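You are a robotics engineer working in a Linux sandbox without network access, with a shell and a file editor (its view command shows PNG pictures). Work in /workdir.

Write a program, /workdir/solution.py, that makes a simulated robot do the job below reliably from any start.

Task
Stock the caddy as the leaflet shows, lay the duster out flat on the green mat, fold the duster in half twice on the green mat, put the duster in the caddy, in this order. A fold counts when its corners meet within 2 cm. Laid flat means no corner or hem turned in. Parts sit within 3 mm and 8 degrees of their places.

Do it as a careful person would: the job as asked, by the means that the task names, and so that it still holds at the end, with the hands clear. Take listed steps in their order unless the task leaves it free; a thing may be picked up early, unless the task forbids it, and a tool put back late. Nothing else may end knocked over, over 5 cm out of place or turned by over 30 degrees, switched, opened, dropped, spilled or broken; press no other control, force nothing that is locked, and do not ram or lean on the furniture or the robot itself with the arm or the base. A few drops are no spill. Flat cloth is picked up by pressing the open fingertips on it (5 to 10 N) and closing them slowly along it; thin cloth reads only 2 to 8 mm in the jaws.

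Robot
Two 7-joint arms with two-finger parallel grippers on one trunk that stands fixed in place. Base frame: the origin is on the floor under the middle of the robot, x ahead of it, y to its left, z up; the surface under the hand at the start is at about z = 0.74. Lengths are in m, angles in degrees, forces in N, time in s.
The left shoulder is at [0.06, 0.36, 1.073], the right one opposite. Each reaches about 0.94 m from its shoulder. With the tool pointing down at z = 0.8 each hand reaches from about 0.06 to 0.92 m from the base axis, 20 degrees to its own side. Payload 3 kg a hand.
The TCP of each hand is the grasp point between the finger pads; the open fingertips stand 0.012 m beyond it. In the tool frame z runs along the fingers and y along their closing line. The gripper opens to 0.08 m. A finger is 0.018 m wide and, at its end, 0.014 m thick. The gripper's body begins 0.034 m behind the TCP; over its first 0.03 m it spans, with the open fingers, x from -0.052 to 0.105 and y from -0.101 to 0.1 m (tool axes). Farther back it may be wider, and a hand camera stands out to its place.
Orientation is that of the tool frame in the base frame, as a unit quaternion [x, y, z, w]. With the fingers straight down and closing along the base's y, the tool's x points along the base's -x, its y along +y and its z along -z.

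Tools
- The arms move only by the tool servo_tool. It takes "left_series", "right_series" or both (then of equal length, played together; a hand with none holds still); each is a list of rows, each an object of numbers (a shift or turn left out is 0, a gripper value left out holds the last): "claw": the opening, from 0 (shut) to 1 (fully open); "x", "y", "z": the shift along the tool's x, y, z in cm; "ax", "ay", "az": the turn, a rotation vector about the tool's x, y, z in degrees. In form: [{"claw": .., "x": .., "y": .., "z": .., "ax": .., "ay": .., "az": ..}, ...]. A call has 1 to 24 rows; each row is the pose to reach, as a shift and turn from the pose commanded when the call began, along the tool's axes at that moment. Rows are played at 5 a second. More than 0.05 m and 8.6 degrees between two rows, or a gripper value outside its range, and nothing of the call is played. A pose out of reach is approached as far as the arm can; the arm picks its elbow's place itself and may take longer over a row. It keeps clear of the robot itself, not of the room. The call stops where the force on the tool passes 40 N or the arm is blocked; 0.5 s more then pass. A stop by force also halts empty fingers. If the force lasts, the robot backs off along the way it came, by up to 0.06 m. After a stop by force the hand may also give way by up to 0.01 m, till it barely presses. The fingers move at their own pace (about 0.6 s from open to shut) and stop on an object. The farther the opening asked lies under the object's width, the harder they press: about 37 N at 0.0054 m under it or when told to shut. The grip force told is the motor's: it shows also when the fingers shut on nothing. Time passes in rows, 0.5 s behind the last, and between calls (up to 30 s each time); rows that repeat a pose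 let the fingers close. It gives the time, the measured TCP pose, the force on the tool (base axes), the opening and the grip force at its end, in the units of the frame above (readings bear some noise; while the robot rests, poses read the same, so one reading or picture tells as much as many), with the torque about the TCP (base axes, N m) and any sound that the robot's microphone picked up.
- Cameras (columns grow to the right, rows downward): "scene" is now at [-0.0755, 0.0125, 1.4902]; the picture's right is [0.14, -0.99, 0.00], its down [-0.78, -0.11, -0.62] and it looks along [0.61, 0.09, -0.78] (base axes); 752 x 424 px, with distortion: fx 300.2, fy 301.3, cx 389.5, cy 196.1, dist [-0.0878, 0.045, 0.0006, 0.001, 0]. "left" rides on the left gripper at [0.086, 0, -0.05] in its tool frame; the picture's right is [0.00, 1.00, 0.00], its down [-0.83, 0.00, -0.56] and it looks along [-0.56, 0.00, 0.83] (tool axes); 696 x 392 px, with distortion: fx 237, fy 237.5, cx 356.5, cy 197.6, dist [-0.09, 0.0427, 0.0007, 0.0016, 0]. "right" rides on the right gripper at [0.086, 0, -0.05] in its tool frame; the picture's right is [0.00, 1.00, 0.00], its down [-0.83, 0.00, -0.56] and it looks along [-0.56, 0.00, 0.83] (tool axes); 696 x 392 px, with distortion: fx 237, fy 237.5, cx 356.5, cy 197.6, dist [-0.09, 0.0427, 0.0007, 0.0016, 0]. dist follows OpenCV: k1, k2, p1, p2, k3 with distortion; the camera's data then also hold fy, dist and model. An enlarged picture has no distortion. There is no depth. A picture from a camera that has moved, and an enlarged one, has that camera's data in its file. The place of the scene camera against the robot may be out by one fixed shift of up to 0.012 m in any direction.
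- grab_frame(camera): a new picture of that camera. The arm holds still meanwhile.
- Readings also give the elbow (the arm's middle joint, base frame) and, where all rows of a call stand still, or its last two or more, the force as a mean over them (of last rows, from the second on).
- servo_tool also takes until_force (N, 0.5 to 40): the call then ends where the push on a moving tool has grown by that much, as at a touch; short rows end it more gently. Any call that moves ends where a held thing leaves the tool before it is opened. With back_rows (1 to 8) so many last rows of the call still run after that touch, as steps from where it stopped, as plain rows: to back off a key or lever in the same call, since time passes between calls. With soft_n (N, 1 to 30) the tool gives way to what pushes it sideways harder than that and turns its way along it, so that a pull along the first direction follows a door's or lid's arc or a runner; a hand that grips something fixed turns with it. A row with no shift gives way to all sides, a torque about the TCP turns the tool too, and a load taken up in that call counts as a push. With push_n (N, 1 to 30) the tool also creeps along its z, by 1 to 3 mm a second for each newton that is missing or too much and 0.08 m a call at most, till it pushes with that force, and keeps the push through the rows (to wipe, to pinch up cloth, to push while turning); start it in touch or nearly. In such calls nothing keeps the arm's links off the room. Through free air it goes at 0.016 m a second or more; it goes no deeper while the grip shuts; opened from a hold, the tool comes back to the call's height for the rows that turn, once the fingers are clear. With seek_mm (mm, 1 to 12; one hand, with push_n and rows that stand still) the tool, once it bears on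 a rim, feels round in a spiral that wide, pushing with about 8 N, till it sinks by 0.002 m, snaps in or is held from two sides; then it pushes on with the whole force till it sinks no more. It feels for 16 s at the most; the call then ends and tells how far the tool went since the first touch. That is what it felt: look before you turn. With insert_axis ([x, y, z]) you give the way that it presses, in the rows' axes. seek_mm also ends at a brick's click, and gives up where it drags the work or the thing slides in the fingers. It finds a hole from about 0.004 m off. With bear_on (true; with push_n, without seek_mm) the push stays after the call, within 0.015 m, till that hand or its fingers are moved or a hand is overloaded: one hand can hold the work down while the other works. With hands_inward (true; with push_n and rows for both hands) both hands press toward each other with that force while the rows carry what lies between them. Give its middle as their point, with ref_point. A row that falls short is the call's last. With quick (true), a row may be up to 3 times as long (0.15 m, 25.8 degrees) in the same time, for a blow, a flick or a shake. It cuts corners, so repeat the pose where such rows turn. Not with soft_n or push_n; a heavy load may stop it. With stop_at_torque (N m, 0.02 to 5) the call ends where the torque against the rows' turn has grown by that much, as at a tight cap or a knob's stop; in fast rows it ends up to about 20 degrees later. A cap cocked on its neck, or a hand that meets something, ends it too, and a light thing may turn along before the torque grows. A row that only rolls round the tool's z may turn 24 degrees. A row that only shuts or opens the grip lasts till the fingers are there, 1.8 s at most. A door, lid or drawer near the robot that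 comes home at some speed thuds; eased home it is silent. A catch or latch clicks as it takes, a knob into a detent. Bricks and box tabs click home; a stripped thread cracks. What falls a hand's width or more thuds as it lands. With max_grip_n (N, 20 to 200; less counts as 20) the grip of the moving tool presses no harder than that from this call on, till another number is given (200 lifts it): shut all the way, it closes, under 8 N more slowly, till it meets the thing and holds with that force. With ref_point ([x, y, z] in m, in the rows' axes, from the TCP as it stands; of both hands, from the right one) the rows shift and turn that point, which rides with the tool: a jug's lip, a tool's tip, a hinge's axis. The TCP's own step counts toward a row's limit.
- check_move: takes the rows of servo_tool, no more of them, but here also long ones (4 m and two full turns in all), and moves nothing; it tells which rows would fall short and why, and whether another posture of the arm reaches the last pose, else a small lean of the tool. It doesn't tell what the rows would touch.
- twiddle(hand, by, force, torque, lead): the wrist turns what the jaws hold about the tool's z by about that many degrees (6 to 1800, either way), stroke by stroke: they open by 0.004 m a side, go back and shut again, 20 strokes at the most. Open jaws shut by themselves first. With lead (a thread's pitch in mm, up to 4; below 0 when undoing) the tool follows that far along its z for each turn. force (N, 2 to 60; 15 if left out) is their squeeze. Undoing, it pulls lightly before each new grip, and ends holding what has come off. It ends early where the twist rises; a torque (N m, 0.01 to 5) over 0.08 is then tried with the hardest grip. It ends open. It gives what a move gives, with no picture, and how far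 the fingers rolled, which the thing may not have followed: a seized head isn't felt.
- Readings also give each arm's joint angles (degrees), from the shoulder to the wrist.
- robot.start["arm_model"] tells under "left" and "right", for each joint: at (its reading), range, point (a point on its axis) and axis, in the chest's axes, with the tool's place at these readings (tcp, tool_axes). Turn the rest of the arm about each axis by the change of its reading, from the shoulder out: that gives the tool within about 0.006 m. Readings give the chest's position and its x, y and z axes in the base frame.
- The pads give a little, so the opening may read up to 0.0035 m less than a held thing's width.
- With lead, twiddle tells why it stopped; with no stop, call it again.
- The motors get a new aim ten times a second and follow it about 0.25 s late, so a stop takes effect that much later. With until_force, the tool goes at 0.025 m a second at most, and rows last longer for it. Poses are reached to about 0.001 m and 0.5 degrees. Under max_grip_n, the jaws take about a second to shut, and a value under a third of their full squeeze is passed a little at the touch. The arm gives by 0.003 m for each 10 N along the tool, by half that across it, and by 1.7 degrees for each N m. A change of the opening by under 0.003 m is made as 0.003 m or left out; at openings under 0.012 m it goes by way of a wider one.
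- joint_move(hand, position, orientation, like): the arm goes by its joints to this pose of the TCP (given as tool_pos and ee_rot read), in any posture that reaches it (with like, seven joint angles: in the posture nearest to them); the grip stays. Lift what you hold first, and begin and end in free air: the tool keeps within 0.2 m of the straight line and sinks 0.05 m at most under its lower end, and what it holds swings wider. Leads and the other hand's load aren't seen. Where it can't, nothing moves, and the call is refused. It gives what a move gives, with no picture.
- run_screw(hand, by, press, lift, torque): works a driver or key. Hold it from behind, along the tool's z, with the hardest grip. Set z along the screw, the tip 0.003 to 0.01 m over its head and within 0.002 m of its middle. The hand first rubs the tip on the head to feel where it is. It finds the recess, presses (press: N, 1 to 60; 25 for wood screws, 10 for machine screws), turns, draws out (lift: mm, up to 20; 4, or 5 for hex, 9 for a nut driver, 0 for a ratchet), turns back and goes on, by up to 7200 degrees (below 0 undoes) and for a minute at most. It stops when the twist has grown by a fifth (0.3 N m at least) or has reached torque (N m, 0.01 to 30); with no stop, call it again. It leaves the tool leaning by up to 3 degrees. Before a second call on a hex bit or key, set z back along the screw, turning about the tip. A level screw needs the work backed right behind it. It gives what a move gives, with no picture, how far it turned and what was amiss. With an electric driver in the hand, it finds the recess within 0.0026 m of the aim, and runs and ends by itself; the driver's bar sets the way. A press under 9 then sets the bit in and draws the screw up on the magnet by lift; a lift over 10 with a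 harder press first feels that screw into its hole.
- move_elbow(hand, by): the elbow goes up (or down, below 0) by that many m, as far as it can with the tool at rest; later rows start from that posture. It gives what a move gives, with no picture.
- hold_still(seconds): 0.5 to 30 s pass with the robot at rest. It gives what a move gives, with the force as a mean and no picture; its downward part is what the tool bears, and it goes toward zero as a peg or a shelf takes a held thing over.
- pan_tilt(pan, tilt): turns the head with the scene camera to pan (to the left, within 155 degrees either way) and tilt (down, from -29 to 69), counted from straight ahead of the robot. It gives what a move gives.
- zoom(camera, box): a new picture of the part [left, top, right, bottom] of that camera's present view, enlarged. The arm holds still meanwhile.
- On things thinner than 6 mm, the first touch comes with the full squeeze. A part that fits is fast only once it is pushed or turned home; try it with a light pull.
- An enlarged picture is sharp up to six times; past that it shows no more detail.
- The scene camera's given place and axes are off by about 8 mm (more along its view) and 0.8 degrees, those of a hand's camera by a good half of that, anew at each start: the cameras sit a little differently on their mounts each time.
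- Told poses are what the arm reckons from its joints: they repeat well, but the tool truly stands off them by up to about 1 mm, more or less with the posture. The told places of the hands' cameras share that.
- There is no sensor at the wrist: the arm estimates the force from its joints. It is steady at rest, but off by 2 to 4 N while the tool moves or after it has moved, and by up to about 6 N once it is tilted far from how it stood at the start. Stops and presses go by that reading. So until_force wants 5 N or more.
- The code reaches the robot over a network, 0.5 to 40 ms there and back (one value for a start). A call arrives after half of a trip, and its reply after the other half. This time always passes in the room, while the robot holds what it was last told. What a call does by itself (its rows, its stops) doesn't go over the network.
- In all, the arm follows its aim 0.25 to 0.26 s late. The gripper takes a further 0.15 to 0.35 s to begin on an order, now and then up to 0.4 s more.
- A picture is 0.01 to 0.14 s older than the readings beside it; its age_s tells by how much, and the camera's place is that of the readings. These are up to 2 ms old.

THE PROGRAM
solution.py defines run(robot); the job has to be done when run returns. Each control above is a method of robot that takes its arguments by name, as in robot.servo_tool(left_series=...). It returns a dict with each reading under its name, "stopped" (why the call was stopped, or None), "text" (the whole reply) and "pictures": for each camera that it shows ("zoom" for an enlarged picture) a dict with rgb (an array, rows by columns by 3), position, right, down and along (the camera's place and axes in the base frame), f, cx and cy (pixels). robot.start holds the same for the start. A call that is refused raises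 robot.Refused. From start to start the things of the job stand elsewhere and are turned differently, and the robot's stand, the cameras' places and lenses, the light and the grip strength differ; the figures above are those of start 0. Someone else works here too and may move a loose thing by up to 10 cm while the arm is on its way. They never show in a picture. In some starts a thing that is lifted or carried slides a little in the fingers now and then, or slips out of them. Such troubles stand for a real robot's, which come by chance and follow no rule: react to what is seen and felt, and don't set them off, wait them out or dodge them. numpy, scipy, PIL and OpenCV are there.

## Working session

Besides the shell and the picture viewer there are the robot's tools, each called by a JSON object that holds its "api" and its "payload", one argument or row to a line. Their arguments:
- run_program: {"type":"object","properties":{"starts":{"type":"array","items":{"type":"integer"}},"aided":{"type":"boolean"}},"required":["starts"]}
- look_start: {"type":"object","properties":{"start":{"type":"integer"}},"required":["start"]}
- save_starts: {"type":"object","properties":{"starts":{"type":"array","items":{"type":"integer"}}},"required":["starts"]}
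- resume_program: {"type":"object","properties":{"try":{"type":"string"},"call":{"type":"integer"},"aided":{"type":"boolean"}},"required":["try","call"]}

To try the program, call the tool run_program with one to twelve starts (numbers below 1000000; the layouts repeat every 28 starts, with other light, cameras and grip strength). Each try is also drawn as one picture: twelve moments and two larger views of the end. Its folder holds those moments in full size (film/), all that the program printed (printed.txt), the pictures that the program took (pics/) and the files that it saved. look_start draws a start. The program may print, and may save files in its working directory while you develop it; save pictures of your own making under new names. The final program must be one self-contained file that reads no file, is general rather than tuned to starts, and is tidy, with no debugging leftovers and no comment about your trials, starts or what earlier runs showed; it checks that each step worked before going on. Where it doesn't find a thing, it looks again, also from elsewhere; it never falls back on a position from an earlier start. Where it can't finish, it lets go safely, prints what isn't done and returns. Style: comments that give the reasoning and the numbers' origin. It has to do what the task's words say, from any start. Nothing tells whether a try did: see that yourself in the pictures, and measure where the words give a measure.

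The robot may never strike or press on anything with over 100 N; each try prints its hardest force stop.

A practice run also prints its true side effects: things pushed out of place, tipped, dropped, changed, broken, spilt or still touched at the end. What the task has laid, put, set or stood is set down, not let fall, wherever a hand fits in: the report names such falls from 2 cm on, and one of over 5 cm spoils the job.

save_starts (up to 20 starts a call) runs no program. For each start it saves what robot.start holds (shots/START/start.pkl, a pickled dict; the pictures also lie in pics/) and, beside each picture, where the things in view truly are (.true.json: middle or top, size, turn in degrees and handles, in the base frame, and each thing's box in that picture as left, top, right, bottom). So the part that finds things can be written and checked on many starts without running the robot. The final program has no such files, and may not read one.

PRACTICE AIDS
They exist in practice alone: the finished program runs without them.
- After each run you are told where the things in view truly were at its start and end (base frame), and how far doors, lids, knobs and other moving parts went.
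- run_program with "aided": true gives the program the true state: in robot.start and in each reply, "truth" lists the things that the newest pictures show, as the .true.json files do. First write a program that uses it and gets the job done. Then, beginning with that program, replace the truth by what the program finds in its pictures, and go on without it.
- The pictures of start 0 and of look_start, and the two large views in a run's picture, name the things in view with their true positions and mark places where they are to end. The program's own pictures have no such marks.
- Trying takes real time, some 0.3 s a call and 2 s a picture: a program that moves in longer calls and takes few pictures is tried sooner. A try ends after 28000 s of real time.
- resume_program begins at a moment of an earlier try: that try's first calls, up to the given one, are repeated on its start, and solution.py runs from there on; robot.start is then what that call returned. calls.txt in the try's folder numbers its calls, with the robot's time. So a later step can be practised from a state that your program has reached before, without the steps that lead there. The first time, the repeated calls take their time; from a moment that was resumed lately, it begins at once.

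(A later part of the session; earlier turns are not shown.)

```bash
cd /workdir && sed -n 1,330p src/65_duster.py
```

```text
# ---------------------------------------------------------------------- handling the duster

# The fingers close along `inward` and end at `point`. If both start on the cloth, they pinch up a
# ridge of its top layer. To take an edge of so many `layers`, the outer finger starts on the mat and
# sweeps the edge up against the inner one: it then stands between the pads and falls out flat later.
Grip = namedtuple("Grip", "point inward opening layers", defaults=(0,))

HOLD = 0.025      # how much of a hem is taken between the pads
TIP_HOLD = 0.023  # how much of a tip is taken; from the side, a little less
SKIM = 0.0185     # the TCP's height at which the fingertips pass 2 mm over one layer on the mat
PRESS = 0.0136    # and the one at which they press on it with 7 N, the arm giving by 2 mm
HOVER = 0.12      # from where a hand comes straight down
LAYER = 0.002     # what each further layer adds,
PRESSED_LAYER = 0.0012   # and when it is pressed
RAISED = 0.03     # a hem that is let go this high isn't creased by the fingertips, and falls out flat
LEAN = 0.018      # by how much it then falls forward
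HEM_SPAN = SIDE - math.sqrt(2) * TIP_HOLD
DIAGONAL_SPAN = math.sqrt(2) * HEM_SPAN

# How the duster lies down from one corner, from opposite ones and from both ends of a hem: how far
# it hangs, how far apart the hands are at the most, its outline, and the pairs of grips that may
# follow, each with its closing line and the places it goes to. Places count from between the hands,
# along the way of laying and across it.
Outcome = namedtuple("Outcome", "hang span outline sequels")
KITE = Outcome(0.33, 0.0, [(0.03, -0.02), (0.03, 0.02), (-0.2, 0.08), (-0.33, 0), (-0.2, -0.08)],
               [[(0, [(0.015, 0)]), (0, [(-DIAGONAL_SPAN - 0.015, 0)])]])
TRIANGLE = Outcome(0.19, DIAGONAL_SPAN, [(0.015, -0.18), (0.015, 0.18), (-0.19, 0.03), (-0.19, -0.03)],
                   [[(90, [(0, side * (DIAGONAL_SPAN / 2 + 0.015))]), (0, [(-DIAGONAL_SPAN / 2 - 0.015, 0)])] for side in (-1, 1)])
SQUARE = Outcome(SIDE - HOLD, HEM_SPAN, [(x, y) for x in (HOLD, HOLD - SIDE) for y in (-SIDE / 2, SIDE / 2)],
                 [[(0, [(x, side * (SIDE / 2 - 0.024)) for x in (0.015, HOLD - SIDE / 2, 1.5 * HOLD - SIDE)]) for side in (-1, 1)]])


def hem_grip(edge, inward, hold=HOLD, layers=1):
    return Grip(edge + hold * inward, inward, hold + 0.008, layers)


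def landing(grip):
    """Where the hand comes down, and the tilt with which a finger on the mat and one on the cloth press alike."""
    return grip.point - bool(grip.layers) * grip.opening / 2 * grip.inward, TUNE['tilts'][grip.layers]


def tip_grips(tip, extra, stacked):
    """Ways of taking a tip, the best first: from the front, from half the side, and across it.
    Of corners that are stacked, a ridge takes the top one alone."""
    point = tip.point + (TIP_HOLD + extra) * tip.inward
    if stacked:
        return [Grip(point + 0.017 * tip.inward, way(heading(tip.inward) + off), 0.044) for off in (0, -30, 30, 90)]
    ways = [(TIP_HOLD + extra - 0.003 * bool(off), way(heading(tip.inward) + off)) for off in (0, -45, 45)]
    grips = [hem_grip(point - hold * inward, inward, hold) for hold, inward in ways]
    return grips + [Grip(point, leftward(tip.inward), 0.036)]


def hem_stroke(onward, lean):
    """After a hem has been let go from on high, the back finger pushes it over, if it hasn't fallen, and
    then skims over it: where the jaws had doubled it, its edge stands up."""
    return [at((lean + ahead) * onward, -down) for ahead, down in ((0.008, 0), (0.014, RAISED), (0.026, RAISED), (0.033, RAISED), (0.04, RAISED))]


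def closer(paths, slack):
    """The paths of two hands, brought nearer to each other by `slack`; that of one hand as it is."""
    if len(paths) == 1:
        return paths
    return {hand: [(p + slack / 2 * unit(q - p), R) for (p, R), (q, _) in zip(paths[hand], paths[other(hand)])] for hand in paths}


def station(xy, z, closing, tilt=0.0):
    """The tool's pose with this heading of its closing line, and its top tilted that way."""
    return at(xy, z), spin(tilt, at(way(closing + 90), 0)) @ downward(closing + 90)


def stations(grip, points=()):
    """Waypoints that begin where the fingers come down, and go on by these (xy, z, turn, tilt)."""
    return [station(xy, z, heading(grip.inward) + turn, *tilt) for xy, z, turn, *tilt in [(landing(grip)[0], SKIM, 0), *points]]


def laying(outcome, widest):
    """The hands' way from on high to where they let go: (distance before the end, height, span).

    At first they come down less steeply than the cloth is paid out, which drags its far end by some
    0.04 and so pulls it straight. Then they go more steeply, so that it is slack when they let go."""
    hang, span = outcome.hang, min(outcome.span, widest)
    ending = [(0.064, 0.135), (TUNE["lean"] + 0.02, 0.07), (TUNE["lean"], SKIM + RAISED)] if outcome is SQUARE else [(0.045, 0.038), (0.02, SKIM + LAYER), (0, SKIM + LAYER)]
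    return [(hang + 0.05, max(hang + 0.045, 0.31), widest)] + [(*step, span) for step in [(hang + 0.05, hang + 0.03), (hang + 0.01, hang), *ending]]


class Duster:
    """Lays the duster out, folds it and puts it away, looking at it anew after every move."""

    LIMIT = 7   # the highest cost that is taken on: some 4 mm are then left to the nearest thing

    def __init__(self, rig, stocking):
        self.rig, self.stocking = rig, stocking
        self.shape, self.places = None, {}
        self.misses = 0      # pinches in a row that have come up empty
        self.setbacks = 0    # moves in a row that were to end as a square and didn't
        self.held = None     # where the hands let go of it last
        self.outcome = None  # and how it was to lie then
        self.creases = []    # the ways in which its folded edges face
        self.curl = 0.0      # by how much a corner may fall short because it curls up
        self.rig.solids["tray"] = Solid(stocking.caddy.place([0, 0], RIM / 2), at(CADDY_HALF, RIM / 2), spin(stocking.caddy.turn))

    def look(self, expected):
        self.shape = find_duster(self.rig, self.stocking.caddy, expected)
        return self.shape

    # Choosing hands and ways.

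    def rate(self, options, ignore=(), opening=0.04):
        """The cost of each option, which has waypoints for one grip or for two, with the hands that
        suit it best; and for each of its grips that hand, its poses and its first posture."""
        rig, count, weighed = self.rig, len(options[0]), {}
        for hand, j, flip in itertools.product(HANDS, range(count), (0, 180)):
            roll = spin(flip)
            paths = [[(p, R @ roll) for p, R in option[j]] for option in options]
            paths = [[(at(path[0][0], HOVER), path[0][1])] + path for path in paths]
            weighed[hand, j, flip] = (paths, *rig.weigh(hand, paths, opening, ignore))
        least, picks = np.full(len(options), np.inf), [None] * len(options)
        for hands, flips in itertools.product(itertools.permutations(HANDS, count), itertools.product((0, 180), repeat=count)):
            paths, costs, postures = zip(*(weighed[key] for key in zip(hands, range(count), flips)))
            if count == 2:
                gaps = arms_apart(*(rig.arms[hand].balls(q.reshape(-1, 7)) for hand, q in zip(hands, postures)))
                gap, berth = np.reshape(gaps, (2, len(options), -1)).min(2)
                costs += (np.maximum(np.interp(gap, [-0.1, 0.008, 0.02, 0.045], [100, 5.5, 4.5, 0]), np.interp(berth, [-0.03, 0.005, 0.03], [6.2, 4.8, 0])),)
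            cost = 0.8 * np.max(costs, 0) + 0.2 * np.sum(costs, 0)
            for i in np.flatnonzero(cost < least):
                least[i], picks[i] = cost[i], [(hand, path[i][1:], q[i, 0]) for hand, path, q in zip(hands, paths, postures)]
        return least, picks

    def free(self, points):
        """Whether cloth can lie at all of these places."""
        points = np.array([at(point, 0.01) for point in points])
        return on_table(points, 0.012).all() and all(solid.distance(points).min() > 0.01 for solid in self.rig.solids.values())

    def places_for(self, outcome):
        """Where the duster can be laid down with this outcome, as (heading, end of the hands' way,
        middle, penalty), the best few for each heading. The penalty tells how hard the grips would be
        that are to follow, and grows a little with the distance from the mat's middle."""
        if outcome.hang not in self.places:
            if outcome is SQUARE:
                directions = [axis + off for axis in range(0, 360, 90) for off in (0, -6, 6, -12, 12)]
                centres = level_grid([0, 0], [0.027, 0.036], 0, 0.009)
            else:
                directions, centres = range(0, 360, 15), level_grid([0.02, 0], [0.08, 0.06], 0, 0.02)
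            outline, places, sequels = np.array(outcome.outline), [], []
            for direction, centre in itertools.product(directions, centres[..., :2].reshape(-1, 2)):
                axes = np.array([way(direction), way(direction + 90)])
                end = centre - (outline.min(0) + outline.max(0)) / 2 @ axes
                points = end + outline @ axes
                if (np.abs(points) < MAT_HALF - 0.007).all() if outcome is SQUARE else self.free([*points, *points - 0.04 * axes[0]]):
                    places.append((direction, end, centre))
                    sequels += [[[station(end + point @ axes, SKIM, direction + closing) for point in points] for closing, points in pair] for pair in outcome.sequels]
            costs = np.minimum(self.rate(sequels)[0], 20).reshape(len(places), -1)
            places = [(*place, (cost.min() + cost.mean()) / 2 + 10 * length(place[2])) for place, cost in zip(places, costs)]
            self.places[outcome.hang] = [place for _, group in itertools.groupby(places, lambda place: place[0])
                                         for place in sorted(group, key=lambda place: place[3])[:12 if outcome is SQUARE else 5]]
        return self.places[outcome.hang]

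    def plan_lay(self, grips, outcome, widest):
        """The cost, place and hands for laying the duster down once it hangs from these grips."""
        middle, chord = np.mean([grip.point for grip in grips], 0), grips[-1].point - grips[0].point
        # On the way up two hands turn, so that the cloth leaves them without a twist: their closing
        # line comes to lie along a diagonal, but across a hem.
        across = heading(grips[0].inward) + 90 if outcome is KITE else heading(chord)
        twists = [wrap(across + 90 * (outcome is not TRIANGLE) - heading(grip.inward), 180) for grip in grips]
        options, penalties, places = [], [], []
        for place, half_turn in itertools.product(self.places_for(outcome), (90, -90)):
            direction, end, _, penalty = place
            turn = wrap(direction + half_turn - across)
            # A hem is best turned over, so that what was doubled in the jaws comes to lie on top.
            flipped = way(direction - turn) @ (self.shape.middle - middle) > 0
            if abs(turn) < 135:
                steps = [(end - before * way(direction), z, span, 1) for before, z, span in laying(outcome, widest)]
                top, height = steps[0][:2]
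                steps[:0] = [(middle + (top - middle) * share, height * rise, length(chord), share) for share, rise in ((0.1, 0.4), (0.5, 0.85), (1, 1))]
                options.append([stations(grip, [(xy + side * span / 2 * way(across + share * turn), z, share * (turn + twist))
                                                for xy, z, span, share in steps]) for grip, twist, side in zip(grips, twists, (-1, 1))])
                penalties.append(penalty + 0.005 * abs(turn) + (4 if outcome is SQUARE and not flipped else 0))
                places.append(place)
        if not options:
            return np.inf, None, None
        costs, picks = self.rate(options)
        i = np.argmin(costs + penalties + 100 * (costs > self.LIMIT))
        return costs[i], places[i], picks[i]

    # Pinching and letting go.

    def has_cloth(self, hand):
        """One layer reads 1.5 mm, and empty jaws read nil."""
        return 0.0006 < self.rig.opening(hand) < 0.02

    def pinch(self, hand, grip, low):
        """Press the open fingertips on the cloth, or on a heap of it, and close them slowly."""
        rig = self.rig
        touched = rig.glide({hand: [low]}, 0.02, ease=1, until_force=8)
        p, R = rig.pose(hand)
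        p = p - (0.0025 if touched else SKIM - PRESS) * UP
        slide = at(grip.point - landing(grip)[0], 0)
        shares = [(0, 0)] * 3 + [(k / 3, 0) for k in (1, 2, 3) if grip.layers] + [(1, min(k, 5) / 5) for k in range(1, 9)]
        rig.play({hand: [(p + slid * slide, R, (1 - shut) * grip.opening) for slid, shut in shares]})
        rig.set_opening([hand], 0, 3)
        return self.has_cloth(hand)

    def take(self, grips, hands):
        """Bring the hands over their grips and pinch the duster. If it has been moved, they stay empty."""
        rig, low = self.rig, {}
        for grip, (hand, path, _) in zip(grips, hands):
            tilt = landing(grip)[1]
            rise = (grip.opening / 2 + 0.014) * math.sin(math.radians(tilt))
            if (np.abs(path[0][0][:2]) > MAT_HALF + 0.01).any():
                rise -= MAT_TOP
            low[hand] = path[0][0] + rise * UP, spin(-tilt, at(leftward(grip.inward), 0)) @ path[0][1]
        # Each hand comes in by itself, well apart from the other; the last stretch they go together.
        middle = np.mean([p for p, _ in low.values()], 0)
        for grip, (hand, _, posture) in list(zip(grips, hands)) * 2:
            goal = at(low[hand][0] + (0.04 * unit(low[hand][0] - middle) if len(grips) == 2 else 0), HOVER), low[hand][1]
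            if not rig.reached(hand, goal, 0.03):
                rig.travel(hand, goal, posture, opening=grip.opening, alone=len(grips) == 1)
                if len(grips) == 2:
                    rig.straighten(hand, 0.3)
        rig.glide({hand: [(p + 0.065 * UP, R)] for hand, (p, R) in low.items()}, 0.15)
        if not all(rig.reached(hand, (p + 0.065 * UP, R)) for hand, (p, R) in low.items()):
            self.misses += 2
            return False
        rig.glide({hand: [(p + 0.015 * UP, R)] for hand, (p, R) in low.items()}, 0.1, ease=1)
        if all(self.pinch(hand, grip, low[hand]) for hand, grip in zip(low, grips)) and all(map(self.has_cloth, low)):
            self.misses = 0
            return True
        self.misses += 1
        self.let_go(low)
        return False

    def let_go(self, hands, stroke=(), opening=0.04):
        """Open, make the stroke (a list of shifts) as far as there is room for it, and rise."""
        rig = self.rig
        paths = {hand: [(p + shift, R) for shift in (np.zeros(3), *stroke)] for hand in hands for p, R in [rig.pose(hand)]}
        costs = np.max([rig.weigh(hand, [[pose] for pose in path], opening, ["tray"], rig.joints(hand))[0] for hand, path in paths.items()], 0)
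        count = np.cumprod(costs <= max(self.LIMIT, costs[0])).sum()
        paths = {hand: path[:count] + [(path[count - 1][0] + 0.03 * UP, path[0][1])] for hand, path in paths.items()}
        if count > 2 and TUNE["narrow"]:
            # The back finger keeps behind the hem till that has left the jaws, so it can't fall back.
            rig.set_opening(hands, 0.013)
            rig.glide({hand: path[1:2] for hand, path in paths.items()}, 0.06, ease=1)
            paths = {hand: path[1:] for hand, path in paths.items()}
        rig.set_opening(hands, opening)
        rig.glide(paths, 0.06, ease=1)
        rig.glide({hand: [(at(path[-1][0], max(path[-1][0][2] + 0.01, HOVER)), path[0][1])] for hand, path in paths.items()}, 0.15)

    def carry(self, paths, speed, **options):
        """Go along the paths for as long as both hands have the duster. A bunched pinch settles
        thinner under the load, which the robot takes for a loss."""
        rig, hand = self.rig, next(iter(paths))
        while "left the tool" in (rig.glide(paths, speed, **options) or "") and all(map(self.has_cloth, paths)):
            distances = [length(p - rig.pose(hand)[0]) for p, _ in paths[hand]]
            first = min(int(np.argmin(distances)) + 1, len(distances) - 1)
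            paths = {each: path[first:] for each, path in paths.items()}
        return all(map(self.has_cloth, paths))

    def put_back(self, hands):
        """A hand has lost the duster: the other one sets its part down where it took it."""
        lows = {hand: [path[1], path[0]] for hand, path, _ in hands}
        if any(map(self.has_cloth, lows)):
            self.rig.glide(lows, 0.1)
        self.let_go(lows)

    # Laying it out.

    def hem_moves(self):
        """A duster that lies nearly open is laid down anew from a hem, the soundest first."""
        shape = self.shape
        doubts = np.abs(shape.lengths - SIDE) + shape.shortfalls + np.roll(shape.shortfalls, -1)
        if self.held is not None:
            doubts -= 0.3 * np.linalg.norm(shape.middles - self.held.mean(0), axis=1)
        hold = HOLD + 0.003 * (self.misses % 2)
        for k, inset in itertools.product(np.argsort(doubts), (0.035, 0.024)):
            along = unit(shape.sides[k])
            edges = shape.nearest(shape.corners[k] + inset * along), shape.nearest(shape.corners[k - 3] - inset * along)
            yield [[hem_grip(edge, leftward(along), hold) for edge in edges]], SQUARE, SIDE - 2 * inset + 0.006

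    def tip_moves(self):
        """However the duster is held, its lowest point is a corner, and that is laid down first. Hung
        from a corner it lies down as a kite; drawn taut between the kite's ends, as a triangle; and drawn
        taut between the triangle's apex and one of its ends, which are the ends of a hem, as a square."""
        tips, extra = self.shape.tips(self.held), 0.006 * (self.misses % 2)
        moves = [(0.1 * (0.5 + tip.chance) + (self.setbacks % 3 == 2 or self.misses // 4 % 2), [tip], KITE) for tip in tips]
        for a, b in itertools.combinations([] if self.creases else tips, 2):
            apart = length(a.point - b.point)
            if apart > SIDE + 0.015:
                moves.append((0.25 * (a.chance * b.chance + max(a.chance, b.chance)), [a, b], TRIANGLE))
            elif apart > 0.16 and self.outcome is not KITE:
                moves.append((a.chance * b.chance * min(1, (apart / 0.21) ** 2), [a, b], SQUARE))
        for _, chosen, outcome in sorted(moves, key=lambda move: -move[0]):
            grips = [tip_grips(tip, extra, self.creases) for tip in chosen]
            ways = sorted(itertools.product(range(4), repeat=len(chosen)), key=sum)
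            yield [[options[i] for options, i in zip(grips, picked)] for picked in ways], outcome, 0.0 if outcome is KITE else DIAGONAL_SPAN + 0.015

    def feasible(self, moves):
        """Those of the moves that the arms can make, each with the first of its grips that come easily."""
        for choices, outcome, widest in moves:
            costs = self.rate([[stations(grip) for grip in grips] for grips in choices])[0]
            best = np.argmin(costs + 0.5 * np.arange(len(costs)) + 100 * (costs > self.LIMIT))
            if costs[best] <= self.LIMIT:
                cost, place, hands = self.plan_lay(choices[best], outcome, widest)
                if cost <= self.LIMIT:
                    yield choices[best], hands, place, outcome, widest

    def spread(self):
        """One move towards laying the duster flat; after every two misses, the next best one."""
        moves = itertools.chain(self.hem_moves() if self.shape.area > 0.75 * SIDE ** 2 else [], self.tip_moves())
        plans = list(itertools.islice(self.feasible(moves), self.misses // 2 % 2 + 1))
        if not plans:
            raise Unfinished("the duster lies out of reach")
        self.look(self.lay(*plans[-1]))

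    def lay(self, grips, hands, place, outcome, widest):
        """Lift the duster, draw the hands apart till it is taut, and lay it down in one drawn-out
        move. Returns where it should lie."""
        rig, onward = self.rig, way(place[0])
        if not self.take(grips, hands):
            return self.shape.middle

        def stretch(first, last, slack=0.0):
            return closer({hand: path[first:last] for hand, path, _ in hands}, slack)

        if not self.carry(stretch(1, 4), 0.15, ease=4, rest=4) and rig.pose(hands[0][0])[0][2] < 0.15:
            self.put_back(hands)
            return self.shape.middle
        slack = 0.0
        if len(hands) == 2:
```

```bash
cd /workdir && sed -n 331,700p src/65_duster.py; cat dev/k0.py dev/k9.py dev/kc.py dev/dbg.py; cat mk.sh
```

```text
            rig.glide(stretch(3, 5), 0.012, ease=1, until_force=5)
            slack = max(0.0, min(outcome.span, widest) - length(rig.pose("left")[0] - rig.pose("right")[0]))
        self.carry(stretch(5, None, slack), 0.11, ease=3)
        self.held, self.outcome, self.creases = np.array([rig.pose(hand)[0][:2] for hand, _, _ in hands]), outcome, []
        self.setbacks += outcome is SQUARE or self.setbacks % 3 == 2
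        self.let_go([hand for hand, _, _ in hands], hem_stroke(onward, TUNE["lean"]) if outcome is SQUARE else [at(0.037 * onward, 0)] if outcome is KITE else [])
        return place[2]

    # Mending it where it lies.

    def reach(self, points, closings, opening):
        """Take a hand along these (xy, z) with the first of the closing lines that comes easily.
        Returns the hand, or None if neither can."""
        rig, points = self.rig, [(points[0][0], SKIM + 0.08), (points[0][0], SKIM + 0.012), *points]
        costs, picks = self.rate([[[station(xy, z, line) for xy, z in points]] for line in closings], ["tray"] * bool(self.creases), opening)
        best = np.argmin(costs + 0.3 * np.arange(len(costs)))
        (hand, path, posture), = picks[best]
        if costs[best] > self.LIMIT or not rig.travel(hand, path[0], posture, opening=opening):
            return None
        rig.glide({hand: path[1:2]}, 0.15)
        rig.glide({hand: path[2:]}, 0.04, ease=1)
        return hand

    def leave(self, hand):
        if hand:
            p, R = self.rig.pose(hand)
            self.rig.glide({hand: [(at(p, SKIM + 0.08), R)]}, 0.12)

    def smooth(self):
        """Stroke outwards, just over the cloth, wherever a hem or a corner may lie turned in on top."""
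        shape, low = self.shape, SKIM - 0.0005
        for k in np.flatnonzero(shape.lengths < SIDE - 0.003):
            along, missing = unit(shape.sides[k]), SIDE + 0.005 - shape.lengths[k]
            for corner, outward in ((shape.corners[k], -along), (shape.corners[k - 3], along)):
                edge = corner + 0.05 * leftward(along)
                ends = [(edge - (missing + 0.02) * outward, low), (edge + (missing + 0.01) * outward, low)]
                self.leave(self.reach(ends, heading(outward) + np.array([90, 65, 115, 40, 140]), 0.06))
        for k in np.flatnonzero(shape.shortfalls > self.curl):
            corner, outward = shape.corners[k], unit(shape.corners[k] - shape.middle)
            ends = [(corner - (2 * shape.shortfalls[k] + 0.03) * outward, low), (corner + 0.008 * outward, low)]
            self.leave(self.reach(ends, heading(outward) + np.array([0, 30, -30, 60, -60, 90]), 0.002))

    def draw_onto_mat(self):
        """Press on the side that is to lead and draw the duster till it lies well within the mat."""
        shape, limit = self.shape, MAT_HALF - 0.008
        shift = np.maximum(0, -limit - shape.outline.min(0)) - np.maximum(0, shape.outline.max(0) - limit)
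        start = shape.middle + 0.1 * unit(shift)
        self.leave(self.reach([(start, SKIM), (start, PRESS), (start + shift, PRESS)], heading(shift) + np.array([90, 65, 115, 40, 140]), 0.07))

    def peel(self):
        """Where a triangle's two halves cover each other, so do the corners at its apex, and a pinch
        would take both. A fingertip draws the upper one back."""
        shape, outward = self.shape, leftward(unit(self.held[1] - self.held[0]))
        outward *= np.sign((shape.middle - self.held[0]) @ outward)
        start, low = shape.outline[np.argmax(shape.outline @ outward)] - 0.04 * outward, PRESS + PRESSED_LAYER
        self.leave(self.reach([(start, SKIM + LAYER), (start, low), (start - 0.045 * outward, low)], heading(outward) + np.arange(0, 180, 30), 0.002))

    def flaws(self):
        """By how many times its allowance the worst of the flaws is out.

        With its thickness, the flat duster shows 5 mm larger than it is, and so 4 % in area. A hem that
        stands on edge takes 10 mm or more off that. A corner that only curls up stays within 9 mm of where
        the hems meet; one that is turned in doesn't."""
        shape = self.shape
        return max((1.04 - shape.area / SIDE ** 2) / 0.035, (SIDE + 0.005 - shape.lengths.min()) / 0.011, shape.shortfalls.max() / self.curl)

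    def overhang(self):
        return (np.abs(self.shape.outline) - MAT_HALF).max()

    def mend(self):
        """Smooth the duster for as long as that helps, and draw it onto the mat. True if it lies flat there."""
        before = np.inf
        while self.shape.area > 0.84 * SIDE ** 2 and 1 < self.flaws() < 0.85 * before:
            before = self.flaws()
            self.smooth()
            self.look(self.shape.middle)
        for _ in range(2):
            if self.flaws() <= 1 and self.overhang() > 0 and (np.ptp(self.shape.outline, axis=0) < 2 * MAT_HALF - 0.006).all():
                self.draw_onto_mat()
                self.look(self.shape.middle)
        return self.flaws() <= 1 and self.overhang() <= 0

    def lay_flat(self):
        self.curl = 0.0085
        for _ in range(TUNE["moves"]):
            if self.shape.area > 0.75 * SIDE ** 2:
                self.setbacks = 0
            if not self.misses and self.mend():
                return
            if self.outcome is TRIANGLE and self.shape.area < 0.535 * SIDE ** 2 and self.misses % 2 == 0:
                self.peel()
                self.look(self.shape.middle)
            self.spread()
            self.curl += 0.00015
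        raise Unfinished("the duster won't lie flat")

    # Folding it.

    def fold(self, choices, pause, stroke):
        """Make the fold that comes easiest. Each choice has grips with their waypoints, the way its
        crease is to face, and a penalty. The hands rest before the waypoint `pause`.
        False if the arms can't do it."""
        costs, picks = self.rate([[stations(grip, steps) for grip, steps in moves] for moves, _, _ in choices])
        order = [i for i in np.argsort(costs + [penalty for _, _, penalty in choices]) if costs[i] <= self.LIMIT]
        if not order:
            return False
        best = order[self.misses // 2 % len(order)]
        (moves, crease, _), hands = choices[best], picks[best]
        if self.take([grip for grip, _ in moves], hands):
            paths = {hand: path for hand, path, _ in hands}
            if self.carry({hand: path[1:pause] for hand, path in paths.items()}, 0.1, ease=4, rest=4):
                if pause:
                    self.carry({hand: path[pause:] for hand, path in paths.items()}, 0.08, ease=3)
                self.let_go(paths, *stroke(crease))
                self.creases.append(crease)
            else:
                self.put_back(hands)
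        self.look(self.shape.middle)
        return True

    def from_hem(self, point):
        """How far the point is from the hem that was held last, whose corners tend to curl up."""
        return 0.0 if self.held is None else length(point - self.held.mean(0))

    def fold_first(self):
        """Both hands pinch up the middle line, so that the halves hang level with each other, and lay
        them down together. The half that lay ahead ends underneath."""
        shape, choices, opening = self.shape, [], 0.044
        ahead = SIDE / 4 - opening / 2
        # As in laying it out: (distance before the end, height), first dragging and then with slack.
        steps = [(ahead, 0.05), (0.1, 0.14), (0.15, 0.145), (0.15, 0.135), (0.125, 0.115), (0.05, 0.08), (0.03, 0.06), (LEAN, SKIM + RAISED)]
        for k in range(4):
            a, b = shape.middles[k - 1], shape.middles[k - 3]
            line, moves = unit(b - a), []
            onward = -leftward(line)
            for end, inward in ((a, line), (b, -line)):
                grip = Grip(end + 0.0234 * inward, onward, opening)
                moves.append((grip, [(grip.point + (ahead - before) * onward - 0.001 * inward, z, 0) for before, z in steps]))
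            choices.append((moves, onward, -TUNE["same"] * self.from_hem(shape.middles[k])))
        return self.fold(choices, 4, lambda crease: (hem_stroke(crease, LEAN),))

    def fold_second(self):
        """One hand carries a short edge, both layers of it, over onto the other. It stays low, so that
        the ends of the edge rest on the lower half and don't hang down and turn in, and lets go
        early, so that the edge falls out flat."""
        shape, choices, hold, early, tilt = self.shape, [], TUNE["hold2"], TUNE["early2"], TUNE["tilt2"]
        crease, low = shape.facing(self.creases[0]), SKIM + 3 * LAYER
        arch = TUNE["arch"] or [(0.06, 0.033, 0), (0.3, 0.05, 0.3), (0.5, 0.05, 0.7), (0.7, low + early, 1), (0.94, low + early + 0.003, 1), (1, low + early, 1)]
        for k in ((crease + 1) % 4, (crease + 3) % 4):
            start, end = (shape.middles[i] + TUNE["bias2"] * self.creases[0] for i in (k, k - 2))
            onward = unit(end - start)
            grip = hem_grip(shape.nearest(start), leftward(unit(shape.sides[k])), hold, 2)
            goal = end - (hold - TUNE["over2"] + 0.6 * early - TIP * math.sin(math.radians(tilt))) * onward + TUNE["side2"] * self.creases[0]
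            choices.append(([(grip, [(grip.point + (goal - grip.point) * share, z, 0, part * tilt) for share, z, part in arch])], -onward,
                            2 * onward[1] - TUNE["same"] * self.from_hem(start)))
        return self.fold(choices, None, lambda crease: ([at(-TUNE["off2"] * crease, 0.005)], TUNE["open2"]))

    def stroke(self, drag, skim):
        """Draw the top layer taut towards the corners and skim on over them."""
        shape, (first, second) = self.shape, self.creases
        outward, corner = unit(-0.2 * first - second), shape.corners[np.argmin(shape.corners @ (first + second))]
        floor = self.stocking.caddy.floor(shape.middle) - MAT_TOP
        start, high, low = corner + 0.012 * first - TUNE["from"] * outward, SKIM + floor + TUNE["skim"], PRESS + floor + 3 * PRESSED_LAYER + TUNE["light"]
        points = [(start, high)] + [(start, low), (start + drag * outward, low), (start + drag * outward, high)] * bool(drag) + [(start + (TUNE["from"] + 0.5 * drag) * outward, high)] * skim
        self.leave(self.reach(points, heading(outward) + np.array([90, 60, 120, 30, 150, 15, 165, 0]), 0.004))

    # Putting it away.

    def stow(self):
        """Take the folded duster by the middle of its last fold and draw it over the rim into the tray.

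        It stays low and trails behind the hand, so that all its layers keep their places."""
        rig, shape, caddy, hold = self.rig, self.shape, self.stocking.caddy, TUNE["hold3"]
        k = shape.facing(self.creases[int(self.creases[1][1] > self.creases[0][1] - 0.3)])
        inward = leftward(unit(shape.sides[k]))
        grip = hem_grip(shape.nearest(shape.middles[k]), inward, hold, 4)
        onward, low, top = way(caddy.turn + 90), SKIM + FELT - MAT_TOP + 3 * LAYER, TUNE["top3"]
        end = caddy.place(caddy.TRAY_MIDDLE - [0.015, 0], 0)[:2] + (SIDE / 4 - hold + 0.018) * onward
        # A Bezier curve that leaves the way the fold faces and meets the rim squarely.
        knots = np.array([grip.point, grip.point - 0.06 * inward, end - 0.2 * onward, end - 0.13 * onward])
        steps = [(grip.point - 0.004 * inward, 0.032, 0)]
        for t in (0.2, 0.4, 0.6, 0.8, 1):
            lead = [(1 - t) ** 2, 2 * t * (1 - t), t * t] @ np.diff(knots, axis=0)
            xy = [(1 - t) ** 3, 3 * t * (1 - t) ** 2, 3 * t * t * (1 - t), t ** 3] @ knots
            steps.append((xy, top if (end - xy) @ onward < 0.24 else 0.038, wrap(heading(lead) - heading(-inward))))
        steps += [(end + beyond * onward, z, steps[-1][2]) for beyond, z in ((-0.09, top - 0.005), (-0.03, low + 0.008), (0, low))]
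        costs, picks = self.rate([[stations(grip, steps)]], ["tray"])
        if costs[0] > self.LIMIT:
            raise Unfinished("the hands can't get into the tray")
        (hand, path, _), = picks[0]
        if self.take([grip], picks[0]):
            self.carry({hand: path[1:]}, 0.07, ease=4)
            self.let_go([hand])
            self.creases = [way(heading(crease) + steps[-1][2]) for crease in self.creases]
        self.look(rig.pose(hand)[0][:2])


TUNE = dict({'from': 0.07}, moves=14, same=20, hold2=0.034, bias2=0.0, over2=0.005, hold3=0.034, top3=0.075, lean=0.01, narrow=1, skim=0.005, light=0.001,
            tilts=(0, 1.5, 1.5, 0, 1.5), early2=0.025, tilt2=35, off2=0.02, open2=0.025, side2=0.0, arch=None)
# cloth-only development: the caddy is not stocked, but the planner treats it as stocked
SHOTS = []
def tile(im, tag):
    s = min(300 / im.shape[1], 300 / im.shape[0]); im = cv2.resize(im, None, fx=s, fy=s, interpolation=cv2.INTER_AREA)
    cv2.putText(im, tag, (3, 14), 0, .45, (0, 0, 0), 3); cv2.putText(im, tag, (3, 14), 0, .45, (0, 255, 255), 1); SHOTS.append(im)
    cv2.imwrite("t%02d.jpg" % len(SHOTS), im); return im
def marks(im, P, col, r=2, text=None):
    for k, p in enumerate(P):
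        u = (int((0.25 - (p[1] - CEN[1]) ) * 600), int((0.25 - (p[0] - CEN[0])) * 600)); cv2.circle(im, u, r, col, -1 if r < 4 else 1)
        if text: cv2.putText(im, str(k), (u[0] + 4, u[1] - 3), 0, .4, col, 1)
CEN = [0.06, 0.0]
_shape_in = shape_in
LAST = {}
def shape_in(view, *a):
    LAST["view"] = view; return _shape_in(view, *a)
_look = Duster.look
def look(self, expected):
    rig = self.rig; rig.tag = "top"; s = _look(self, expected); rig.tag = ""; VIEWS[-1]["held"] = self.held
    CEN[:] = [0.05, 0.0] if s.middle[1] < 0.2 and s.middle[0] < 0.2 else s.middle
    rgb, seen = LAST["view"].colours(level_grid(CEN, 0.25, 0.004, 1 / 600)); im = np.ascontiguousarray((rgb * seen[..., None]).astype(np.uint8)[::-1, ::-1, ::-1])
    t = thing(rig, "duster"); LAST["K"] = corners(rig) if t else None
    if t: marks(im, corners(rig), (255, 0, 0), 2, True)
    log("%6.1f" % rig.last["t"], "call", rig.n, "LOOK area %.3f" % (s.area / SIDE ** 2), "mid", (s.middle * 1000).round(), "sides", (s.lengths * 1000).round(), "short", (s.shortfalls * 1000).round(), "real %.0f" % (time.time() - T0))
    gaps(rig, "        truth")
    LAST["im"] = tile(im, "%d c%d a%.2f o%s" % (len(SHOTS) + 1, rig.n, s.area / SIDE ** 2, t and t["lies_open"])); return s
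Duster.look = look
_take = Duster.take
def take(self, grips, hands):
    for g, (h, _, _) in zip(grips, hands): marks(LAST["im"], [g.point], (0, 0, 255) if h == "right" else (0, 255, 0), 5)
    cv2.imwrite("t%02d.jpg" % len(SHOTS), LAST["im"])
    r = _take(self, grips, hands); rig = self.rig
    log("%6.1f" % rig.last["t"], "call", rig.n, "take", r, [(h, (g.point * 1000).round().tolist(), "slide" if g.layers else "tip", round(rig.opening(h) * 1000, 1)) for g, (h, _, _) in zip(grips, hands)]); return r
Duster.take = take
_pl = Duster.plan_lay
def pl(self, grips, outcome, span):
    t = time.process_time(); r = _pl(self, grips, outcome, span)
    if r[0] < 1e9 or len(grips) == 2: log("        plan", len(grips), "span %.3f->%.3f" % (length(grips[0].point - grips[-1].point), span), "KITE" if outcome is KITE else "TRI" if outcome is TRIANGLE else "SQUARE", "cost %.1f" % r[0], r[1] and (r[1][0], r[1][2].round(3).tolist(), round(float(r[1][3]), 1)), "cpu %.1f" % (time.process_time() - t))
    return r
Duster.plan_lay = pl
_pf = Duster.fold
def pf(self, choices, *a):
    costs = self.rate([[stations(grip, steps) for grip, steps in moves] for moves, _, _ in choices])[0]
    log("        plan fold", [(c[1].round(1).tolist(), round(float(k), 1), round(float(c[2]), 1)) for c, k in zip(choices, costs)]); return _pf(self, choices, *a)
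Duster.fold = pf
_lg = Duster.let_go
def lg(self, strokes, *a):
    log("        let go", "span %.3f" % length(self.rig.pose("left")[0] - self.rig.pose("right")[0]) if len(strokes) == 2 else "", [(h, round(self.rig.opening(h) * 1000, 1), (self.rig.pose(h)[0] * 1000).round().tolist()) for h in strokes]); return _lg(self, strokes, *a)
Duster.let_go = lg
_pinch = Duster.pinch
def pinch(self, hand, grip, low):
    r = _pinch(self, hand, grip, low); rig = self.rig
    log("        pinch", hand, r, "w %.1f z %.1f" % (1000 * rig.opening(hand), 1000 * rig.pose(hand)[0][2]), "F", rig.force(hand).round(), "open %.0f" % (1000 * grip.opening)); return r
Duster.pinch = pinch
def cloth_setup(robot):
    rig = Rig(robot); find_table(rig)
    hand = min(HANDS, key=lambda h: length(rig.arms[h].shoulder[:2] - [0.05, 0.33])); rig.park(other(hand))
    views = calibrate(rig, hand, True); log("fine", rig.origin, heading(rig.axes[:, 0]), rig.mounts[hand])
    s = Stocking(rig, hand); s.seated = list(PARTS); s.set_caddy(caddy_in(views) or Caddy([0.01, 0.306], 0)); v = look_from(rig, [hand], [0.15, 0.3, 0], 0.42); lf = leaflet_in(views + [v]); log("leaflet", lf and lf.centre); rig.solids["leaflet"] = lf or rig.solids["leaflet"]
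    rig.solids["unseen"] = block([0.15, 0.47], [0.2, 0.56], 0.1)
    rig.park(hand); calibrate(rig, other(hand), False); log("second", rig.mounts[other(hand)])
    pickle.dump(dict(origin=rig.origin, axes=rig.axes, mounts=rig.mounts, greys=rig.greys, caddy=(s.caddy.middle, s.caddy.turn), leaflet=vars(rig.solids['leaflet']), hand=hand, start={k: v for k, v in robot.start.items() if k != "pictures"}), open("setup.pkl", "wb"))
    return rig, s
def cloth_resume(robot, run):
    d = pickle.load(open("/workdir/runs/%s/setup.pkl" % run, "rb")); r = robot.hold_still(seconds=0.5)
    class Wrap:
        def __getattr__(s, n): return getattr(robot, n)
    w = Wrap(); w.start = dict(r, arm_model=d["start"]["arm_model"]); rig = Rig(w); rig.n = 1
    rig.set_frame(d["origin"], d["axes"]); rig.mounts, rig.greys = d["mounts"], d["greys"]; keep_out(rig)
    s = Stocking(rig, d["hand"]); s.seated = list(PARTS); s.set_caddy(Caddy(*d["caddy"])); rig.solids["unseen"] = block([0.15, 0.47], [0.2, 0.56], 0.1)
    rig.solids["leaflet"] = Solid(**d["leaflet"]); pickle.dump(d, open("setup.pkl", "wb"))
    return rig, s

_c3 = Rig.call
def c3(self, name, **k):
    r = _c3(self, name, **k)
    if "meet the other arm" in r.get("text", ""): log("        model gap %.3f" % arms_apart(*(self.arms[h].balls(self.joints(h)) for h in HANDS))[0][0], [((self.pose(h)[0] * 1000).round().tolist(), self.last[h + "_joint angles"]) for h in HANDS])
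    return r
Rig.call = c3
_tips = Shape.tips
def tips(self, held):
    out = _tips(self, held); K = LAST.get("K")
    if K is not None: log("        tips", [((t.point * 1000).round().astype(int).tolist(), round(float(t.chance), 2), "c%d:%d" % (np.argmin(np.linalg.norm(K[:, :2] - t.point, axis=1)), 1000 * np.linalg.norm(K[:, :2] - t.point, axis=1).min())) for t in sorted(out, key=lambda t: -t.chance)[:5]])
    return out
Shape.tips = tips
import os
def variant():
    for i in range(1000):
        try: os.mkdir("/workdir/ctr/%d" % i); return i
        except FileExistsError: pass
def noted(name):
    f = getattr(Duster, name)
    def g(self, *a):
        log("        " + name, *a); return f(self, *a)
    setattr(Duster, name, g)
for name in ("smooth", "peel", "draw_onto_mat"): noted(name)
_reach = Duster.reach
def reach_(self, *a):
    r = _reach(self, *a)
    if r is None: log("        no reach")
    return r
Duster.reach = reach_
def stack(d, tag):
    K = corners(d.rig) * 1000; D = K[:, None] - K; u, v = d.creases; A = K[d.order]
    log("RESULT %s gap %d (%d) " % (tag, np.linalg.norm(D, axis=2).max(), np.linalg.norm(D[..., :2], axis=2).max()) + ' '.join('(%d,%d,z%d)' % ((a - A[0])[:2] @ u, (a - A[0])[:2] @ v, a[2]) for a in A), "mid", (d.shape.middle * 1000).round())
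def near(d, tag):
    rig = d.rig; c = d.shape.corners[np.argmin(d.shape.corners @ sum(d.creases))]; c = at(c + 0.02 * unit(sum(d.creases)), 0.01); rig.tag = "near " + tag
    v = look_from(rig, HANDS, c, 0.2, leans=(10, 0, 22), opening=FULL_OPENING); box = [c + [x, y, 0] for x in (-.05, .05) for y in (-.05, .05)]; rig.zoom(v, box); VIEWS[-1]["creases"] = d.creases
    p, R = rig.pose(v.camera); rig.glide({v.camera: [(p + 0.03 * R[:, 1] + 0.005 * UP, R)]}); rig.zoom(rig.look(v.camera), box); VIEWS[-1]["creases"] = d.creases; rig.tag = ""
def strokes(d, tag):
    for drag, skim in TUNE["ops"]:
        d.stroke(drag, skim); d.look(d.shape.middle); stack(d, "%s+%s%s" % (tag, "drag" * bool(drag), "skim" * skim))
def run(robot):
    try:
        lines = open("/workdir/dev/variants.txt").read().strip().split("\n"); V = variant() % len(lines); log("VARIANT", V, lines[V]); TUNE.update(eval("dict(%s)" % lines[V]))
        rig, s = cloth_setup(robot); d = Duster(rig, s); d.look([0.28, -0.02])
        d.lay_flat(); F = corners(rig)[:, :2]; F = F - F.mean(0)
        log("FLAT", rig.n)
        for n, f in enumerate((d.fold_first, d.fold_second)):
            for _ in range(3):
                if len(d.creases) == n: f()
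            if len(d.creases) == n: raise Unfinished("no fold")
            log("FOLD%d" % (n + 1), rig.n, d.creases[-1])
        u, v = d.creases; d.order = np.argsort([(3 if p @ u > 0 else 2) if p @ v > 0 else (0 if p @ u > 0 else 1) for p in F]); log("ORDER", d.order.tolist())
        stack(d, "fold2"); near(d, "fold2"); strokes(d, "fold2"); log("STROKED", rig.n)
        d.stow(); log("STOWED", rig.n); stack(d, "stow"); near(d, "stow"); strokes(d, "stow")
    except Unfinished as e: log("UNFINISHED", e); print(e)
    finally: dump(); log("real %.0f" % (time.time() - T0))
CL = []
def closeup(rig, hand, tag, wide=0.05):
    v = rig.look(hand); p, R = rig.pose(hand)
    z = rig.zoom(v, [p + R @ [x, y, h] for x in (-0.03, 0.03) for y in (-wide, wide) for h in (-0.012, 0.016)])
    im = np.ascontiguousarray(z.rgb.astype(np.uint8)[:, :, ::-1]); im = cv2.resize(im, (400, 260), interpolation=cv2.INTER_AREA)
    cv2.putText(im, tag, (3, 14), 0, .45, (0, 0, 0), 3); cv2.putText(im, tag, (3, 14), 0, .45, (0, 255, 255), 1); CL.append(im); cv2.imwrite("c%02d.jpg" % len(CL), im)
def both(rig, tag, hands=HANDS):
    for h in hands: closeup(rig, h, h[0] + " " + tag + " w%.1f z%.1f" % (1000 * rig.opening(h), 1000 * rig.pose(h)[0][2]))
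    gaps(rig, "   " + tag + " " + str([(rig.pose(h)[0] * 1000).round().astype(int).tolist() for h in hands]))

# ======================================================================= development only
import pickle, time
np.set_printoptions(precision=4, suppress=True, linewidth=200)
LOG = open("log.txt", "w", buffering=1)
T0 = time.time()
def log(*a): print(*a, file=LOG)
_call = Rig.call
def call(self, name, **k):
    r = _call(self, name, **k)
    self.n = getattr(self, "n", 0) + 1
    if r.get("truth"): self.truth = r["truth"]
    if r.get("stopped") or "short" in r.get("text", ""):
        log("   call", self.n, name, "|", " ".join(l for l in r.get("text", r["stopped"]).split("\n") if not l.startswith(("left_", "right_", "t:", "chest", "head", "left joints", "right joints", "stops so")))[:150], [(h, (self.pose(h)[0] * 1000).round().tolist(), self.force(h).round().tolist()) for h in HANDS if h + "_series" in k])
    return r
Rig.call = call
VIEWS = []
_view = Rig.view
def view(self, camera, picture):
    v = _view(self, camera, picture)
    VIEWS.append(dict(camera=camera, picture=picture, origin=self.origin.copy(), axes=self.axes.copy(), mounts=dict(self.mounts), grey=self.greys[camera],
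                      truth=getattr(self, "truth", None), last={k: x for k, x in self.last.items() if k not in ("pictures", "truth", "text")}, tag=getattr(self, "tag", "")))
    return v
Rig.view = view
def dump(): pickle.dump(VIEWS, open("views.pkl", "wb"))
def thing(rig, n):
    for t in getattr(rig, "truth", None) or []:
        if t["name"] == n: return t
def T(rig, p): return (np.array(p) - rig.origin) @ rig.axes
def corners(rig): return T(rig, thing(rig, "duster")["own_corners"])
def gaps(rig, tag):
    t = thing(rig, "duster")
    if t is None: return log(tag, "no truth")
    K = corners(rig); log(tag, "open", t["lies_open"], "top %.3f" % (t["top_z"] - .74), (K * 1000).round().astype(int).tolist(), "gaps", [int(1000 * length(K[i] - K[j])) for i in range(4) for j in range(i)])
def state(rig, h, tag=""):
    L = rig.last; log(tag, "t", L["t"], "real %.0f" % (time.time() - T0), h, rig.pose(h)[0], "F", rig.force(h).round(1), "w", L[h + "_width"], "g", L[h + "_grip_force"], "q", L[h + "_joint angles"])
def resumed(robot, start):
    s0 = pickle.load(open("/workdir/shots/%d/start.pkl" % (start % 28), "rb"))
    if "arm_model" not in robot.start:
        r = robot.hold_still(seconds=0.5)
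        class Wrap:
            def __getattr__(s, n): return getattr(robot, n)
        w = Wrap(); w.start = dict(r, arm_model=s0["arm_model"], pictures=s0["pictures"]); return w
    return robot
#!/bin/bash
# usage: mk.sh [dev files...]  -> solution.py
cd /workdir; cat src/*.py "$@" > solution.py; mkdir -p /tmp/chk; cd /tmp/chk
python3 - <<'PY'
import runpy, builtins, ast, symtable
g = runpy.run_path('/workdir/solution.py'); src = open('/workdir/solution.py').read()
def walk(t):
    for s in t.get_symbols():
        if s.is_global() and s.is_referenced() and s.get_name() not in g and not hasattr(builtins, s.get_name()): print('UNDEFINED', t.get_name(), s.get_name())
    for c in t.get_children(): walk(c)
walk(symtable.symtable(src, 'solution.py', 'exec')); print('built', src.count('\n'), 'lines; run' if 'run' in g else 'lines; NO run')
PY
```

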